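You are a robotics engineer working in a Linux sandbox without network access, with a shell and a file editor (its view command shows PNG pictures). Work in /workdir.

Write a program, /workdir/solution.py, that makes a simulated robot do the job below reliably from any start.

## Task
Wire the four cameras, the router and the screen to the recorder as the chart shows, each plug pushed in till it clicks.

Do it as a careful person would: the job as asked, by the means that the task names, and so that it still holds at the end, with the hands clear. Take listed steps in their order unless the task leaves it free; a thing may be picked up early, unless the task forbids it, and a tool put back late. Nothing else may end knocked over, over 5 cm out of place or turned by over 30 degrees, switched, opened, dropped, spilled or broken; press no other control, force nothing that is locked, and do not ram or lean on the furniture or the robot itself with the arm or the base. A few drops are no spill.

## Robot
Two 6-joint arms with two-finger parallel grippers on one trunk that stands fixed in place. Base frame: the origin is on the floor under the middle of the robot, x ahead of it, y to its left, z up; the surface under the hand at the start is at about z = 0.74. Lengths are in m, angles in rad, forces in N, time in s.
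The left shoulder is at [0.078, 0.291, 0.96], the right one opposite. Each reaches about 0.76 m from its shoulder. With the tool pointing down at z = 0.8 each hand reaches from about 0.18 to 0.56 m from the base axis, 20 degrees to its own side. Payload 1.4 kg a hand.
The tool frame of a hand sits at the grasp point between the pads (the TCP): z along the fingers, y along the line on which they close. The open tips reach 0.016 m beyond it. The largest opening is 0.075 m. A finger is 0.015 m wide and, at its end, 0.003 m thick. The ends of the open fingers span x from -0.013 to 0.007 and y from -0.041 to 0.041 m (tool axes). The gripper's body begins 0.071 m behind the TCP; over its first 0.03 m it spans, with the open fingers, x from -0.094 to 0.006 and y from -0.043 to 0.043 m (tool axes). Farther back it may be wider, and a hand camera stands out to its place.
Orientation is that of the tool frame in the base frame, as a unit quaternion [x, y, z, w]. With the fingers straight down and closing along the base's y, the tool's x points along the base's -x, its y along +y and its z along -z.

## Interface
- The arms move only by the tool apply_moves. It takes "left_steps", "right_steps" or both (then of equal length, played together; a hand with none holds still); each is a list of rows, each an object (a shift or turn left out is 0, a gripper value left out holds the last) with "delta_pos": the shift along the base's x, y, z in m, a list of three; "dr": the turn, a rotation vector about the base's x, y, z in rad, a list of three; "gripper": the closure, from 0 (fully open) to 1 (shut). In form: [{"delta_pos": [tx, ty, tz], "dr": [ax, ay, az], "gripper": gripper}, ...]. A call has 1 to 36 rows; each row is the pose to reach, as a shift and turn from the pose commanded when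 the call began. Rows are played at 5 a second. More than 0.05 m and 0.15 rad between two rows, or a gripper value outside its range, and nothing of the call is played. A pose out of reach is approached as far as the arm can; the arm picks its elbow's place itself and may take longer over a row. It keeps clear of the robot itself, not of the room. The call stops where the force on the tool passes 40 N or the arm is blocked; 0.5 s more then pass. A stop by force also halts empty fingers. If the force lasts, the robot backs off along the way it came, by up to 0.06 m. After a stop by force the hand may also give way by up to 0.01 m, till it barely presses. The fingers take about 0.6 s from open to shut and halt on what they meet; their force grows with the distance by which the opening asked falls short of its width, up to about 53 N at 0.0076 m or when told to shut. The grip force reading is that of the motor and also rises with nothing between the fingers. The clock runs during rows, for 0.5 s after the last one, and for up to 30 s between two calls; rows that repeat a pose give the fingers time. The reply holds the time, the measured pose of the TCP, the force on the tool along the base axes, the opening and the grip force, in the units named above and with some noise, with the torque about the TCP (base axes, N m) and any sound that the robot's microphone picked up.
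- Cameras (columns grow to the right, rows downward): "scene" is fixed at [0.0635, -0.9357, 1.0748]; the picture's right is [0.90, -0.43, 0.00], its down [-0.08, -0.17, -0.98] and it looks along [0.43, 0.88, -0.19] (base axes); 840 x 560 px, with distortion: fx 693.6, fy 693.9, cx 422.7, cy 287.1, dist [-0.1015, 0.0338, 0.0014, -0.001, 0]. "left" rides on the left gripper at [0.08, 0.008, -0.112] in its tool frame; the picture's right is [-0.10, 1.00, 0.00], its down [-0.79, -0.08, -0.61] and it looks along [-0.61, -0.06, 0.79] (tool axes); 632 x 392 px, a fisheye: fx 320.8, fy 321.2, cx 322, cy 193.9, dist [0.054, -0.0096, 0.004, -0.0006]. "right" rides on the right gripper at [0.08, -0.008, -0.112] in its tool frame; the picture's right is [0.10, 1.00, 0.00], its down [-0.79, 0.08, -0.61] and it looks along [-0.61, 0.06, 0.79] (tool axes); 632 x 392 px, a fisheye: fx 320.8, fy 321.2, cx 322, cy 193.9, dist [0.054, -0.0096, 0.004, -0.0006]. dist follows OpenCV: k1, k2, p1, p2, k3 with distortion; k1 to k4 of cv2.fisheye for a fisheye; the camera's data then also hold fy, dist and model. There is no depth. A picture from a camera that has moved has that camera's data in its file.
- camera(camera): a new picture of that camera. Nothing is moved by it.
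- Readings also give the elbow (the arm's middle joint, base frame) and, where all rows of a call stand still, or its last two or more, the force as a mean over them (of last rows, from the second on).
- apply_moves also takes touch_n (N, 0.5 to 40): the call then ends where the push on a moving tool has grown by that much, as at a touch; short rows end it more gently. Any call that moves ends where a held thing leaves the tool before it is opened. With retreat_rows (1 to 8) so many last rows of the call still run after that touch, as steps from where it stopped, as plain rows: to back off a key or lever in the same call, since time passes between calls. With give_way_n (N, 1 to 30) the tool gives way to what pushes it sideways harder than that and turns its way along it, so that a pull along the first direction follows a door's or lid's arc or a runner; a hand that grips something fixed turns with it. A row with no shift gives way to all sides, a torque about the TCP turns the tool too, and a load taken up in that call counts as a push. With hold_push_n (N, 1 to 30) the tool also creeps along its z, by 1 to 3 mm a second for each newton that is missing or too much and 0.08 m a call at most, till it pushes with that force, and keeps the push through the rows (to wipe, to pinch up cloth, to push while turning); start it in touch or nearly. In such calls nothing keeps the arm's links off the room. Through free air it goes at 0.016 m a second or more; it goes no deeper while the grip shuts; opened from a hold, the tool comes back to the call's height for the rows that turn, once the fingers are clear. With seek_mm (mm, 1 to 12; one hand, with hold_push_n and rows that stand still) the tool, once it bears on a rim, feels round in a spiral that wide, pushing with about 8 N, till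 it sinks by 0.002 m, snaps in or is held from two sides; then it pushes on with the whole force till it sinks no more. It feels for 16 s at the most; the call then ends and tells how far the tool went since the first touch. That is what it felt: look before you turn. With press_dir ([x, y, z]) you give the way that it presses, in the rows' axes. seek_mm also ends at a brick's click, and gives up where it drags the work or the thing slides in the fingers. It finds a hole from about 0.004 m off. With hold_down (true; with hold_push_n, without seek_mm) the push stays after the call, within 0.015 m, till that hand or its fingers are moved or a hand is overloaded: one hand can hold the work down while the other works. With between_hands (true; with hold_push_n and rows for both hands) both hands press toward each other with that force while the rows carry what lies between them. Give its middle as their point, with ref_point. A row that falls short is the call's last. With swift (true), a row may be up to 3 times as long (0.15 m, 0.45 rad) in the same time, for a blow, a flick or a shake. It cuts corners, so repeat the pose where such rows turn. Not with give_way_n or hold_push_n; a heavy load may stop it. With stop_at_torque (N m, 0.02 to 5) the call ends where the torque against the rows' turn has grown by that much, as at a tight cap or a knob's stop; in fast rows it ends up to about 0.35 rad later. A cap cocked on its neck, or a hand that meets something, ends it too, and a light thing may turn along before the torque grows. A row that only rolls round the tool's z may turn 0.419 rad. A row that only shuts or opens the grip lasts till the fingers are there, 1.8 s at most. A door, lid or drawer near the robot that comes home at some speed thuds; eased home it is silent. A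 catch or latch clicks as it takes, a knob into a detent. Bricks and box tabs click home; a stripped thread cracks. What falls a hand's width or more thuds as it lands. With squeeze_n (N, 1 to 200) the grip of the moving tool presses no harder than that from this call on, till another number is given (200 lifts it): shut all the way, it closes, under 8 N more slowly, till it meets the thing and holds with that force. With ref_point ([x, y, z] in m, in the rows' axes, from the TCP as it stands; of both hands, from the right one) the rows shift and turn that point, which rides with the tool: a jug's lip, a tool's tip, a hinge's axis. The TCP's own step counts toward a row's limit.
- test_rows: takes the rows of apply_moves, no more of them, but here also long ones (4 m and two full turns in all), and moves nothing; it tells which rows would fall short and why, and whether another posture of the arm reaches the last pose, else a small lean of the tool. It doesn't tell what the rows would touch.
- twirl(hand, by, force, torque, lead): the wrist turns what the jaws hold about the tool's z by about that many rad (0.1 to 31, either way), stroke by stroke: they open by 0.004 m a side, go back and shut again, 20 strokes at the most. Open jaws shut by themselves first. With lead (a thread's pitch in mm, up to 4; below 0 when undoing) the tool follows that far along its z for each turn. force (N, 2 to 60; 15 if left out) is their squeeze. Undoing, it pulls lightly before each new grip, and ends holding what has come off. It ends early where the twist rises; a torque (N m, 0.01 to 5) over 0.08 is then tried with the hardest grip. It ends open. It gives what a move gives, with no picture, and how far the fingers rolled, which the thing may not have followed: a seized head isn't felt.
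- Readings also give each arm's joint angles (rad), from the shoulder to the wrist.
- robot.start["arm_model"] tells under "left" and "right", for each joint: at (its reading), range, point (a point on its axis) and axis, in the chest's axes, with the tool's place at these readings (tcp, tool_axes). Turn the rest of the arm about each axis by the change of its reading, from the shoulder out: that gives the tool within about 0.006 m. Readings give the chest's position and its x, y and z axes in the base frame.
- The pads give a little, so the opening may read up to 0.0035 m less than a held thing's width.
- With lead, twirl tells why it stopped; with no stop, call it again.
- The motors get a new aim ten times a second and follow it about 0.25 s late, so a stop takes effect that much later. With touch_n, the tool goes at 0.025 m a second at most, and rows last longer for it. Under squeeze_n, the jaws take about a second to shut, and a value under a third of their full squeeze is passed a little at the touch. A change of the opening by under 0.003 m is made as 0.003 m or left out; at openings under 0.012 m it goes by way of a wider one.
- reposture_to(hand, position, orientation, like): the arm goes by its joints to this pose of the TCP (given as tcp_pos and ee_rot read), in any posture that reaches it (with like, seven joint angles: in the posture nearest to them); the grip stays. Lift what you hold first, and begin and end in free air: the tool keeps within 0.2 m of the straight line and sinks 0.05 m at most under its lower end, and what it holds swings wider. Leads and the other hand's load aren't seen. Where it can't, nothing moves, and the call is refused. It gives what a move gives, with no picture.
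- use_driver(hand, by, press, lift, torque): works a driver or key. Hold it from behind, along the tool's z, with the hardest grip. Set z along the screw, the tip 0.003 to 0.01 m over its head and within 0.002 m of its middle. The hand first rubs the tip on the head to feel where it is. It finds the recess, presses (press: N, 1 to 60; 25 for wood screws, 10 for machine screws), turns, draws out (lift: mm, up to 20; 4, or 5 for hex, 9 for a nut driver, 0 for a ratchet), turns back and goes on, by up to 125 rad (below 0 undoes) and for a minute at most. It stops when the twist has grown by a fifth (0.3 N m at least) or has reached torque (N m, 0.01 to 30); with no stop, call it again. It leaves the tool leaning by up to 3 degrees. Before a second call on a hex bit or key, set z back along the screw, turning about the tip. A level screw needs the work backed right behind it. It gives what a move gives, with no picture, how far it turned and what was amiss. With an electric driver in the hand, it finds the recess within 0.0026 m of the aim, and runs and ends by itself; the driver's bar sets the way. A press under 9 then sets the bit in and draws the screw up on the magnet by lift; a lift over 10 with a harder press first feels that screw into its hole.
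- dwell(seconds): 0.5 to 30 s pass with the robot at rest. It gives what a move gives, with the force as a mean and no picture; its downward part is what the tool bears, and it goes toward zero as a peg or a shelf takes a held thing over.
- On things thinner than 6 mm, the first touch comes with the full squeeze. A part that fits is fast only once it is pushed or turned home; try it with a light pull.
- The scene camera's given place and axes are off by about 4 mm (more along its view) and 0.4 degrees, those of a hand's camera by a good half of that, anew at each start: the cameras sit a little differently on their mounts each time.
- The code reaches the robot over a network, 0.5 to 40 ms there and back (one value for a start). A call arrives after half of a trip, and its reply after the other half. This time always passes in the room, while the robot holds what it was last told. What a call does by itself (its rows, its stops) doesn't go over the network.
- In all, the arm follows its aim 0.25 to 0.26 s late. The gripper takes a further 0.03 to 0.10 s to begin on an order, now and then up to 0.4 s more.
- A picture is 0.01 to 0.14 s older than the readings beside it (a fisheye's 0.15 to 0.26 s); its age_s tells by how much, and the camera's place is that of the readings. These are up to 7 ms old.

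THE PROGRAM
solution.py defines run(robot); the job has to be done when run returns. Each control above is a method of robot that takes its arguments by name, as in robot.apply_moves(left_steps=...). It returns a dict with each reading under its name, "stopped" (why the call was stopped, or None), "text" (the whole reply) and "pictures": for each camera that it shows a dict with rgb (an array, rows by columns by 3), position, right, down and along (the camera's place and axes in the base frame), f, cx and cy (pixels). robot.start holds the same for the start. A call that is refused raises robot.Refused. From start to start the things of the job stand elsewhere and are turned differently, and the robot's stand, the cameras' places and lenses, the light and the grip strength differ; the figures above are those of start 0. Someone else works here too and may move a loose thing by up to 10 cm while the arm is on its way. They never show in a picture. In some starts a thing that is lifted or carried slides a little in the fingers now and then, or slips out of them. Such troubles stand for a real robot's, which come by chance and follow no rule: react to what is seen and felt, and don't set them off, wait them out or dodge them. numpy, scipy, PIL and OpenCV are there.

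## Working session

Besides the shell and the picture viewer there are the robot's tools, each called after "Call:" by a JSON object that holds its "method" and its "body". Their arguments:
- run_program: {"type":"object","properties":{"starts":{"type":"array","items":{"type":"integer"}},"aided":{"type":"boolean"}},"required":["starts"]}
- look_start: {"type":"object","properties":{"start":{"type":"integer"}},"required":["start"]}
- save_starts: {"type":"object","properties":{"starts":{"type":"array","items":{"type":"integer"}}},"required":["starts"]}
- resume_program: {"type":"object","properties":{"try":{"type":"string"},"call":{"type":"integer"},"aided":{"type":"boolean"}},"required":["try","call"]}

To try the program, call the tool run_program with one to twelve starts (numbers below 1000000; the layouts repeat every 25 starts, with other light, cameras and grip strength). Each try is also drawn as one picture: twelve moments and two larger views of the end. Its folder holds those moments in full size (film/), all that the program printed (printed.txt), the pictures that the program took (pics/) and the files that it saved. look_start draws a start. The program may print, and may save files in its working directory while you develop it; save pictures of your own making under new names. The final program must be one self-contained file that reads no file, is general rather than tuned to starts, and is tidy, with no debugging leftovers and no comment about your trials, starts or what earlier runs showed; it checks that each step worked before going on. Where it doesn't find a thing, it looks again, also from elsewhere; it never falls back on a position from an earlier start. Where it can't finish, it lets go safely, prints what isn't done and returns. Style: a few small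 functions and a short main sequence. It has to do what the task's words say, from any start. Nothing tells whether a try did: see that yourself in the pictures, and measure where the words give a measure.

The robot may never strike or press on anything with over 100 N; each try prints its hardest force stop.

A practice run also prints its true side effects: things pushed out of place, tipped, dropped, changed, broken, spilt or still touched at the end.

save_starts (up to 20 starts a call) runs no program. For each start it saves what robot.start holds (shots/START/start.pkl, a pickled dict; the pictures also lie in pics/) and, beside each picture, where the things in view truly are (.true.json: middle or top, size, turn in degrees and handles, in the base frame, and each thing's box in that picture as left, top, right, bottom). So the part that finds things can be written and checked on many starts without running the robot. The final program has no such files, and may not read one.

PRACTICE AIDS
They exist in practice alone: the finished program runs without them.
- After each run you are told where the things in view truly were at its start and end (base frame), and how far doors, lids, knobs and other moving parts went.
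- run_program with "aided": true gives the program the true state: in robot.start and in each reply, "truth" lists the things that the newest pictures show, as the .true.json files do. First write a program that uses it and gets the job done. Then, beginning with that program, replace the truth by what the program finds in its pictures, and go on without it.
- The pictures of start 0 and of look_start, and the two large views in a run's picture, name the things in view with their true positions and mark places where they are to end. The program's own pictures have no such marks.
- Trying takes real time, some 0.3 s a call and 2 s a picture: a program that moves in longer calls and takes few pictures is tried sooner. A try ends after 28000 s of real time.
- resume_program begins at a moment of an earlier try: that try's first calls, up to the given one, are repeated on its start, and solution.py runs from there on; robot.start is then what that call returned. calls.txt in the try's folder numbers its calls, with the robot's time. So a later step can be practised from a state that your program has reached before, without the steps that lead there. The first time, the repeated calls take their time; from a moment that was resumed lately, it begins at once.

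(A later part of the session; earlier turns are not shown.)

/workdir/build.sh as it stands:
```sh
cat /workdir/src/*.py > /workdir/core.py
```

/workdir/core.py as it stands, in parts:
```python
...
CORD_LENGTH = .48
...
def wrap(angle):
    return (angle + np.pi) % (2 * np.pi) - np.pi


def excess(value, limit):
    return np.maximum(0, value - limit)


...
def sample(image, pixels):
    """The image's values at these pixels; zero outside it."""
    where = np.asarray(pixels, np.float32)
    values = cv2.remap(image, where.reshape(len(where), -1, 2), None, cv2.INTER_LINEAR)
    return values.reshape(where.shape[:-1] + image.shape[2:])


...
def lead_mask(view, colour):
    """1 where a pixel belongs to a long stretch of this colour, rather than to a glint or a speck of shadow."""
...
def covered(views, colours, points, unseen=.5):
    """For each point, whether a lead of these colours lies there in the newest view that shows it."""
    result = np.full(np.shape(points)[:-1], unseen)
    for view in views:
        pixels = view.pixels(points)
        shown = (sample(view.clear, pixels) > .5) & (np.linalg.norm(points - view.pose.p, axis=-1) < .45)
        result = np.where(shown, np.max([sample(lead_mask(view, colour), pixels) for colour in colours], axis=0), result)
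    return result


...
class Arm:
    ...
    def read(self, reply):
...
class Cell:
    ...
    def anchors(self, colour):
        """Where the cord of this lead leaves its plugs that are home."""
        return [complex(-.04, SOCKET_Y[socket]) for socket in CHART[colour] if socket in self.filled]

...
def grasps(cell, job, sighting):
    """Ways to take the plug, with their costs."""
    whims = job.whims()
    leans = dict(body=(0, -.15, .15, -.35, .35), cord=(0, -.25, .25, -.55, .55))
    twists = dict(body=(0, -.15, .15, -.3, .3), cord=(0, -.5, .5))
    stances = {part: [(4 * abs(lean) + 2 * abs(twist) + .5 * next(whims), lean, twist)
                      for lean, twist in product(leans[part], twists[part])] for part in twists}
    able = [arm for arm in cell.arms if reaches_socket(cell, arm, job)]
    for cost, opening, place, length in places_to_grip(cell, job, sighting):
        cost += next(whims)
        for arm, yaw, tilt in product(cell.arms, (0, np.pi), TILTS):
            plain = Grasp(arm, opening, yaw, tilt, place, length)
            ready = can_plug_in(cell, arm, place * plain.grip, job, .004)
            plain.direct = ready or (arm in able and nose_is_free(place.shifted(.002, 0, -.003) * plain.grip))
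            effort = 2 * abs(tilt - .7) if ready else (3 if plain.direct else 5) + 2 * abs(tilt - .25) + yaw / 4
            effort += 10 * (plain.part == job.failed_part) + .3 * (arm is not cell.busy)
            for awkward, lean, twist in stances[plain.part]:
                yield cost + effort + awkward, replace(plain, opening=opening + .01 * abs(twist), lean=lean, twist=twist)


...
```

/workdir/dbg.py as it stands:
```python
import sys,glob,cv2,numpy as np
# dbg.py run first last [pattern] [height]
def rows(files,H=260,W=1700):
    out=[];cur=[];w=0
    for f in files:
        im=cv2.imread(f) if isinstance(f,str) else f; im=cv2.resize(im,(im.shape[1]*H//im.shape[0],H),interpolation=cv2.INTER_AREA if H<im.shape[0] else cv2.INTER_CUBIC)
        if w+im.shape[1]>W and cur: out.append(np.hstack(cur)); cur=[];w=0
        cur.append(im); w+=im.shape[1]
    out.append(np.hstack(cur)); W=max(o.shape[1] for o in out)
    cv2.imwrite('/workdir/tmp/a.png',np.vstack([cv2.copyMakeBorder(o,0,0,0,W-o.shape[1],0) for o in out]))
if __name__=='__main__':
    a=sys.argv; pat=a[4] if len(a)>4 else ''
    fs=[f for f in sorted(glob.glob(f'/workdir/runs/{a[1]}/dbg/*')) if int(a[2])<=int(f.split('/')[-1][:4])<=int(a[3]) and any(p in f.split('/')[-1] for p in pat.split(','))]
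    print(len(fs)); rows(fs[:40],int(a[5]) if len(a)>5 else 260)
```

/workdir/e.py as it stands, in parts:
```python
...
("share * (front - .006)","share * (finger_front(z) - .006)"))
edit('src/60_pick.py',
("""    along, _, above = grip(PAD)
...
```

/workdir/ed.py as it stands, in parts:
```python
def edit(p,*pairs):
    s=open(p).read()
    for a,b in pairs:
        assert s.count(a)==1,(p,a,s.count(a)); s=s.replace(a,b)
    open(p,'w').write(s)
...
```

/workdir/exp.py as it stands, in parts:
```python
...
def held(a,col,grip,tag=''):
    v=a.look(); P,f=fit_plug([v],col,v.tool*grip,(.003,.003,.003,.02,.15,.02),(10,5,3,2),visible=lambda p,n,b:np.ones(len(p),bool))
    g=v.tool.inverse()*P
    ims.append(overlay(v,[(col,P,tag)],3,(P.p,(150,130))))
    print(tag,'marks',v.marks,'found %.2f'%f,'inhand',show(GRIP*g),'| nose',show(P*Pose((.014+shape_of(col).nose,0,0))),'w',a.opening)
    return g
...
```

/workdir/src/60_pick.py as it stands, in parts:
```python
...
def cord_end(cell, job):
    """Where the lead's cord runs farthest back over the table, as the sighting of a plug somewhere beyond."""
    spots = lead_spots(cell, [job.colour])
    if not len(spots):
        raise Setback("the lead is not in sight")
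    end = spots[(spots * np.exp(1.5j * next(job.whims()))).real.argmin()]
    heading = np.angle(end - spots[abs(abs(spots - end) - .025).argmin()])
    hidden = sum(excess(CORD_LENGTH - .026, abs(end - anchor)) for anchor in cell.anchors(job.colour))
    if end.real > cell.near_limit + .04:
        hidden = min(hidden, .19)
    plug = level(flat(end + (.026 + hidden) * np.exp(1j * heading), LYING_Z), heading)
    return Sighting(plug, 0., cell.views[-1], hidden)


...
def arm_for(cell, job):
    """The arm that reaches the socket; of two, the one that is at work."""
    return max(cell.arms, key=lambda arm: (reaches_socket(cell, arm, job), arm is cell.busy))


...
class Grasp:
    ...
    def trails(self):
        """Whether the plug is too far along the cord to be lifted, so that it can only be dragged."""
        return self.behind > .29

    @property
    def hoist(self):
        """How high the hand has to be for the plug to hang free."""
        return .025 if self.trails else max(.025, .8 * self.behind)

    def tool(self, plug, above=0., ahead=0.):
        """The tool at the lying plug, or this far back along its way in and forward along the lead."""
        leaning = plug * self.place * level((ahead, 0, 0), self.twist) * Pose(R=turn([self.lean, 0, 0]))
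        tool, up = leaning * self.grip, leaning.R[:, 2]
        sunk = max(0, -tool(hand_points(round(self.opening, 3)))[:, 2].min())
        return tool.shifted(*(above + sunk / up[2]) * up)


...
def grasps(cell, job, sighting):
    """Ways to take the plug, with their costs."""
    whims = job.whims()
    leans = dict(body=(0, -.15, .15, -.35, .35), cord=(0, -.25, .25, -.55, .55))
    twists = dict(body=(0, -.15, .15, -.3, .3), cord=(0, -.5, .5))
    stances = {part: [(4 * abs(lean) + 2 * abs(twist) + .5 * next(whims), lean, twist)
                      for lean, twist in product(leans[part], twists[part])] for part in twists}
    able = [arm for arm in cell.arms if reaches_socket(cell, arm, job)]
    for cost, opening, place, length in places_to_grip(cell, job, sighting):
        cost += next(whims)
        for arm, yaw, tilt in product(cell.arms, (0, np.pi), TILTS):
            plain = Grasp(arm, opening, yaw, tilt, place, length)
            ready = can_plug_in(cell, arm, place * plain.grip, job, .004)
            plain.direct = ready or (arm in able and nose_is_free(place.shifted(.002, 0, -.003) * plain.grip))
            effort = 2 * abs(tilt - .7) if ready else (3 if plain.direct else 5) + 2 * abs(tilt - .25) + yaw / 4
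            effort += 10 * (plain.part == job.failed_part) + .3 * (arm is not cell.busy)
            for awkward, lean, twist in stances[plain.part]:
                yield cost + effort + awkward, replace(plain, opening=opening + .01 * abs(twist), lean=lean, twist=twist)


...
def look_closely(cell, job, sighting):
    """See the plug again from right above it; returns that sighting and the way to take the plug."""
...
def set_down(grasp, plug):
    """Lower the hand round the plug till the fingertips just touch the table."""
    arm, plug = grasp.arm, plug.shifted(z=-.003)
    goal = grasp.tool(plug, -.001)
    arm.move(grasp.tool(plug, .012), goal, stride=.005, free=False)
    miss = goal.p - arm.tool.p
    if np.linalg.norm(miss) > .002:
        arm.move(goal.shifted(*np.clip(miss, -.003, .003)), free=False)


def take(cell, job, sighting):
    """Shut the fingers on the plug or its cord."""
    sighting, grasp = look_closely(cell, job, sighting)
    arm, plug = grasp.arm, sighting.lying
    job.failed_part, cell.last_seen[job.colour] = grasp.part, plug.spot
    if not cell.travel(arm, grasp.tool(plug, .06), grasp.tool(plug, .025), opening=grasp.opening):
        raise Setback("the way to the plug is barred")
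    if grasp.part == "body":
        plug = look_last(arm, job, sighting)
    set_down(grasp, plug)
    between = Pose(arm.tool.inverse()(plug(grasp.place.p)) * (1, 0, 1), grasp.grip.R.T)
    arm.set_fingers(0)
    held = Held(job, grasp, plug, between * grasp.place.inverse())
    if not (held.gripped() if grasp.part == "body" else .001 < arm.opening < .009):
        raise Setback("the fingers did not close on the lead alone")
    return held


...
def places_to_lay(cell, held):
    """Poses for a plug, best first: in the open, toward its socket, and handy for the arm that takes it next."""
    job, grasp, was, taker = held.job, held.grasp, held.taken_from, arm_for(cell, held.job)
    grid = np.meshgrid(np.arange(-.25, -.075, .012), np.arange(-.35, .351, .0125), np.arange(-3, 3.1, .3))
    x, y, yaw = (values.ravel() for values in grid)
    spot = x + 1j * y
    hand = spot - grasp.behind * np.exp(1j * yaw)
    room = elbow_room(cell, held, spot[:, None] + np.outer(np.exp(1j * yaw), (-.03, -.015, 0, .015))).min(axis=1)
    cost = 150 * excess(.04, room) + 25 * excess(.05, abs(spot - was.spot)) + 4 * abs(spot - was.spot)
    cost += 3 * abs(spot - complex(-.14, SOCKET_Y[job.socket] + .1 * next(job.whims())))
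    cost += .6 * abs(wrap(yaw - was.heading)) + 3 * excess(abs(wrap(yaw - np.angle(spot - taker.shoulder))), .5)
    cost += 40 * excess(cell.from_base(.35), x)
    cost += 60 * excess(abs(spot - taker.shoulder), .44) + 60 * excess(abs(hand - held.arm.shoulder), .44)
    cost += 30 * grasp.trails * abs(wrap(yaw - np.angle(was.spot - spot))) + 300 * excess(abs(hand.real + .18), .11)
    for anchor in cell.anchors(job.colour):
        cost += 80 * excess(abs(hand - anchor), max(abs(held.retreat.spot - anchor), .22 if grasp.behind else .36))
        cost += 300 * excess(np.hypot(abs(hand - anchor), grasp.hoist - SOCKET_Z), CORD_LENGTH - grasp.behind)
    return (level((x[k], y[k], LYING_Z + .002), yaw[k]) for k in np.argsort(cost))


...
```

```bash
cd /workdir && ls runs | tail -5; ls runs/032*; grep -v "spot \|   off" runs/032*/out.txt | cut -c1-220 | head -70; cat t43.py; cat seg.sh; cat t42.py
```

```text
030_start120
030_start122
030_start124
031_start115
032_start124
calls.pkl
calls.txt
dbg
film.png
out.txt
printed.txt
solution.py
state_639.pkl
views
[ 639    0.0] ===== 11 ('blue', '1') {} resume at 639
[ 649  973.4] travel failed left [-145.7  -60.   140. ] ypr[180.   11.6 180. ]
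[ 651  976.3] no grasp
[ 651  976.3] cord end blue [-487.9  444.1    6.5] 153
[ 651  976.3] grasp r at [-488.  444.] 153 q0.00 IND -313 t0.45  l0 w-0.5 o47 leeway 0.19 room 0.051 hazard 13.3
[ 651  976.3] travel failed right [-207.7  305.4   90. ] ypr[-50.4  14.3 180. ]
[ 654  993.0] grasp r at [-488.  444.] 153 q0.00 IND -300 t0.68  l0 w0 o42 leeway 0.24 room 0.029 hazard 13.3
[ 658 1000.9] shut 0.0025 53.2 pad [-300.7    2.2    1.3] tilt 0.67 tipz 0.5
[ 659 1003.2] way down [-108.2   50.8   18.5] 103 room 20
[ 664 1010.7] way down [-108.2   50.8   18.5] 103 room 20
[ 667 1019.0] setback a cord holds the plug back
blue lead to 1: a cord holds the plug back
[ 669 1022.0] let go 22.0 [-238.9  236.7   35.2]
[ 675 1035.4] grasp l at [-281.  -69.] -105 q0.90 IND -110 t0.25  l-0.55 w0 o42 leeway 0.19 room 0.089 hazard 0.0
[ 677 1049.4] grasp l at [-281.  -68.] -106 q0.74 IND -110 t0.25  l-0.55 w0 o42 leeway 0.19 room 0.091 hazard 0.0
[ 681 1067.0] shut 0.0 38.9 pad [-109.9   -0.5   15.9] tilt 0.25 tipz 5.2
[ 681 1067.0] setback the fingers did not close on the lead alone
blue lead to 1: the fingers did not close on the lead alone
[ 683 1070.0] let go 22.0 [-237.6   36.    58.8]
[ 683 1070.0] travel failed left [-145.6  -60.   140. ] ypr[177.3 -11.5 180. ]
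[ 699 1098.1] grasp l at [-284.  -67.] -107 q0.88 IND -122 t0.25  l-0.55 w0 o42 leeway 0.20 room 0.093 hazard 2.0
[ 701 1111.7] grasp l at [-281.  -67.] -106 q0.62 IND -86 t0.25  l-0.55 w0 o42 leeway 0.14 room 0.092 hazard 0.0
[ 705 1128.0] shut 0.0 38.6 pad [-85.6   0.4  14.1] tilt 0.25 tipz 6.8
[ 705 1128.0] setback the fingers did not close on the lead alone
blue lead to 1: the fingers did not close on the lead alone
[ 707 1131.3] let go 22.0 [-238.1    8.9   63.3]
[ 707 1131.3] travel failed left [-145.6  -60.   140. ] ypr[170.5 -11.5 180. ]
[ 723 1157.6] grasp l at [-281.  -67.] -107 q0.88 IND -157 t0.25  l-0.25 w0 o42 leeway 0.11 room 0.126 hazard 0.0
[ 725 1169.3] grasp l at [-280.  -67.] -107 q0.63 IND -157 t0.25  l-0.25 w0 o42 leeway 0.11 room 0.126 hazard 0.0
[ 729 1182.8] shut 0.0 40.9 pad [-157.3   -9.8    4.5] tilt 0.24 tipz 2.0
[ 729 1182.8] setback the fingers did not close on the lead alone
blue lead to 1: the fingers did not close on the lead alone
[ 731 1185.8] let go 22.0 [-236.    87.9   55.4]
[ 731 1185.8] travel failed left [-145.5  -60.   140. ] ypr[-164.8  -11.5  180. ]
[ 747 1212.2] grasp l at [-281.  -68.] -106 q0.90 IND -134 t0.25  l-0.25 w0 o42 leeway 0.09 room 0.126 hazard 1.0
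[ 749 1223.3] grasp l at [-281.  -68.] -106 q0.89 IND -134 t0.25  l-0.25 w0 o42 leeway 0.08 room 0.127 hazard 0.0
[ 750 1232.5] travel failed left [-234.7   62.6   46.6] ypr[  82.7   13.9 -165.2]
[ 750 1232.5] setback the way to the plug is barred
blue lead to 1: the way to the plug is barred
[ 750 1232.5] travel failed left [-145.5  -60.   140. ] ypr[-166.   -11.5 -180. ]
[ 766 1260.4] grasp l at [-284.  -65.] -106 q0.82 IND -86 t0.25  l-0.55 w0 o42 leeway 0.11 room 0.095 hazard 0.0
[ 768 1270.2] grasp l at [-282.  -68.] -107 q0.88 IND -86 t0.25  l-0.55 w0 o42 leeway 0.13 room 0.094 hazard 0.0
[ 772 1285.2] shut 0.0 41.1 pad [-87.6  -1.2  15.2] tilt 0.25 tipz 6.2
[ 772 1285.2] setback the fingers did not close on the lead alone
blue lead to 1: the fingers did not close on the lead alone
[ 774 1288.3] let go 22.0 [-242.6   12.7   58.3]
[ 774 1288.3] travel failed left [-145.4  -60.   140. ] ypr[-178.3  -11.5 -180. ]
[ 790 1316.6] grasp l at [-281.  -67.] -105 q0.88 IND -98 t0.58  l-0.25 w0 o42 leeway 0.07 room 0.122 hazard 2.3
[ 792 1328.0] grasp l at [-282.  -70.] -107 q0.85 IND -98 t0.25  l-0.55 w0 o42 leeway 0.16 room 0.091 hazard 0.5
[ 796 1343.8] shut 0.0 40.7 pad [-95.8  -0.7  15.7] tilt 0.25 tipz 6.2
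[ 796 1343.8] setback the fingers did not close on the lead alone
blue lead to 1: the fingers did not close on the lead alone
[ 798 1347.4] let go 22.0 [-237.6   18.    60.8]
[ 798 1347.4] END real 475 cpu 110 missing {'1'}
# offline: plan take + lay for recorded moments
from dev import *
from dbg import rows
import glob,core
ims=[]
cases=[a.split(':') for a in sys.argv[1:]]
for run,st,span,c,so in cases:
  run=run.replace('/','_start'); lo,hi=map(int,span.split('-'))
  cell=pickle.load(open(f'runs/{run}/state_{st}.pkl','rb'))[0]
  N=[k for k in sorted(int(f[-8:-4]) for f in glob.glob(f'runs/{run}/views/*')) if lo<=k<=hi]
  cell.views=[load_view(run,k) for k in N]
  sp=np.arange(-.42,.02,.002)+1j*np.arange(-.55,.55,.002)[:,None]
  im=np.dstack([covered(cell.views,cs,flat(sp,.003))*255 for cs in (CHART,[c],[c])]).astype(np.uint8)
  px=lambda p:(int((p[0]+.42)/.002),int((p[1]+.55)/.002))
  cell.sightings=S=distinct([s for v in cell.views for s in spot_plugs(v,c)])[:len(set(CHART[c])-cell.filled)]
  for att in (0,3,5):
     job=Job(c,so,attempts=att); t=time.time()
     s=S[att%len(S)] if S else cord_end(cell,job)
     g=best_grasp(cell,job,s)
     if not g: s=cord_end(cell,job); g=best_grasp(cell,job,s)
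     if not g: print(run,'no grasp',s.pose.p); continue
     t1=time.time(); h=Held(job,g,s.lying,(g.place*g.grip).inverse())
     try: w=way_down(cell,h)
     except Setback as e: print(run,e,g.behind); continue
     print(run,c,so,(s.pose.p[:2]*1000).round(),'%.0f'%np.degrees(s.pose.heading),g.arm.side,'b %.3f'%g.behind,(g.tool(s.lying).p*1000).round(),g.tilt,'%.0f'%g.yaw,g.lean,g.twist,g.opening,'%.1fs'%(t1-t),'lay',(w[0].p*1000).round(),(w[-1].p*1000).round(),'%.0f'%np.degrees(wrap(tool_yaw(w[-1])-g.yaw)),'%.1fs'%(time.time()-t1))
     e=w[-1].spot+max(.03,g.behind)*np.exp(1j*(tool_yaw(w[-1])-g.yaw))
     cv2.arrowedLine(im,px(w[-1].p),px((e.real,e.imag)),(0,0,255),1); cv2.circle(im,px(g.tool(s.lying).p),4,(0,255,0))
  ims.append(im.transpose(1,0,2)[::-1,::-1].copy())
rows(ims,220)
#!/bin/sh
# seg.sh run first last [exclude]: raw log lines between call numbers
awk -v a=$2 -v b=$3 '/^\[/{n=substr($0,2,4)+0} n>=a && n<=b' runs/$1/out.txt | grep -v -E "trace error${4:+|$4}" | sed 's/  */ /g' | cut -c1-150
# top-down maps incl. table edge: t42.py run:lo-hi ...
from dev import *
from dbg import rows
import glob
def top(run,lo,hi,zz=.0,zmin=.1):
    ns=[k for k in sorted(int(f[-8:-4]) for f in glob.glob(f'runs/{run}/views/*')) if lo<=k<=hi]
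    x,y=np.meshgrid(np.arange(.02,-.46,-.002),np.arange(.6,-.6,-.002),indexing='ij'); P=np.dstack([x,y,x*0+zz]); im=np.zeros(P.shape,np.uint8); best=np.full(x.shape,0.)
    for n in ns:
        v=load_view(run,n)
        if v.pose.p[2]<zmin: continue
        px=v.pixels(P); d=np.linalg.norm(P-v.pose.p,axis=2); w=v.pose.p[2]/d**3*(sample(v.clear,px)>.9); m=w>best; im[m]=sample(v.rgb,px)[m][:,::-1]; best=np.maximum(best,w)
    for xx in (-.3,-.35,-.4): im[int((.02-xx)/.002),::8]=(255,255,0)
    cv2.putText(im,f'{run} {lo}-{hi}',(3,22),0,.7,(0,255,0),2); return im
if __name__=='__main__':
    ims=[]
    for a in sys.argv[1:]:
        r,s=a.split(':'); lo,hi=map(int,s.split('-')); ims.append(top(r.replace('/','_start'),lo,hi))
    rows(ims,225)
```

```bash
cd /workdir && cat ed.py && cat > tmp/e1.py <<'EOF'
from ed import *
edit('src/60_pick.py',
("""    heading = np.angle(end - spots[abs(abs(spots - end) - .025).argmin()])
    hidden = sum(excess(CORD_LENGTH - .026, abs(end - anchor)) for anchor in cell.anchors(job.colour))
""","""    anchors = cell.anchors(job.colour)
    heading = np.angle(end - spots[(abs(abs(spots - end) - .025) + .2 * sum(abs(spots - a) for a in anchors)).argmin()])
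    hidden = sum(excess(CORD_LENGTH - .026, abs(end - anchor)) for anchor in anchors)
"""),
("""        return self.behind > .29
""","""        return self.behind > .2
"""),
("""        return .025 if self.trails else max(.025, .8 * self.behind)
""","""        return .04 if self.trails else max(.025, .8 * self.behind)
"""),
("""            effort += 10 * (plain.part == job.failed_part) + .3 * (arm is not cell.busy)
""","""            effort += 10 * (plain.part == job.failed_part) + .3 * (arm is not cell.busy)
            effort += 60 * plain.trails * excess(abs((sighting.lying * place).spot - arm.shoulder), .4)
"""),
("""    goal = grasp.tool(plug, -.001)
""","""    goal = replace(grasp, opening=.008 if grasp.behind else grasp.opening).tool(plug, -.001)
"""),
("""    sighting, grasp = look_closely(cell, job, sighting)
    arm, plug = grasp.arm, sighting.lying
    job.failed_part, cell.last_seen[job.colour] = grasp.part, plug.spot
""","""    cell.last_seen[job.colour] = sighting.pose.spot
    sighting, grasp = look_closely(cell, job, sighting)
    arm, plug, job.failed_part = grasp.arm, sighting.lying, grasp.part
"""),
("""    job, grasp, was, taker = held.job, held.grasp, held.taken_from, arm_for(cell, held.job)
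""","""    job, grasp, was, taker = held.job, held.grasp, cell.last_seen[held.job.colour], arm_for(cell, held.job)
"""),
("""25 * excess(.05, abs(spot - was.spot)) + 4 * abs(spot - was.spot)""","""25 * excess(.05, abs(spot - was)) + 4 * abs(spot - was)"""),
("""    cost += .6 * abs(wrap(yaw - was.heading)) + 3 * excess(abs(wrap(yaw - np.angle(spot - taker.shoulder))), .5)
""","""    cost += .6 * abs(wrap(yaw - held.taken_from.heading))
    cost += 3 * excess(abs(wrap(yaw - np.angle(spot - taker.shoulder))), .5)
"""),
("""np.angle(was.spot - spot)""","""np.angle(was - spot)"""),
)
EOF
python3 -c "exec(open('tmp/e1.py').read())"; sh build.sh; python3 smoke.py
sed -i 's/     g=best_grasp(cell,job,s)$/     g=best_grasp(cell,job,s); cell.last_seen[c]=s.pose.spot/' t43.py
ls runs/030_start124/views | tail -30 | tr '\n' ' '; ls runs/032_start124/views | head -8 | tr '\n' ' '
python3 t43.py 030/115:332:333-365:green:3 032/124:639:640-651:blue:1
```

```text
def edit(p,*pairs):
    s=open(p).read()
    for a,b in pairs:
        assert s.count(a)==1,(p,a,s.count(a)); s=s.replace(a,b)
    open(p,'w').write(s)
def between(p,a,b,new):
    s=open(p).read(); i=s.index(a); j=s.index(b,i) if b else len(s); open(p,'w').write(s[:i]+new+s[j:])
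0913.pkl 0915.pkl 0918.pkl 0920.pkl 0922.pkl 0924.pkl 0926.pkl 0928.pkl 0930.pkl 0932.pkl 0934.pkl 0937.pkl 0940.pkl 0943.pkl 0946.pkl 0948.pkl 0950.pkl 0952.pkl 0954.pkl 0956.pkl 0958.pkl 0961.pkl 0963.pkl 0965.pkl 0967.pkl 0970.pkl 0972.pkl 0974.pkl 0976.pkl 0978.pkl 0641.pkl 0643.pkl 0645.pkl 0647.pkl 0649.pkl 0651.pkl 0654.pkl 0664.pkl 030_start115 green 3 [-515. -364.] -173 right b 0.213 [-300. -336.   16.] -0.3 3 0 0 0.042 0.4s lay [-125. -160.   60.] [-105. -125.   20.] -120 0.3s
030_start115 green 3 [-515. -364.] -173 right b 0.273 [-244. -343.   16.] 0 3 0 0 0.042 0.4s lay [-132. -451.   60.] [-112. -486.   20.] 120 0.4s
030_start115 green 3 [-516. -336.] 180 right b 0.261 [-255. -340.   16.] 0 3 0 0 0.042 0.3s lay [ -87. -424.   60.] [ -58. -451.   20.] 138 0.3s
032_start124 blue 1 [-488.  444.] 153 left b 0.313 [-204.  304.   16.] -0.3 3 0 0 0.042 3.9s lay [-87. 376.  60.] [-66. 410.  20.] -120 0.2s
032_start124 blue 1 [-488.  444.] 153 left b 0.361 [-161.  297.   16.] 0 3 0 0 0.042 3.8s lay [-88. 377.  60.] [-68. 411.  20.] -120 0.2s
032_start124 blue 1 [-480.  461.] 150 left b 0.348 [-173.  303.   21.] 0 3 0.25 0 0.042 3.7s lay [-82. 379.  60.] [-62. 413.  20.] -120 0.2ssmoke ok
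```

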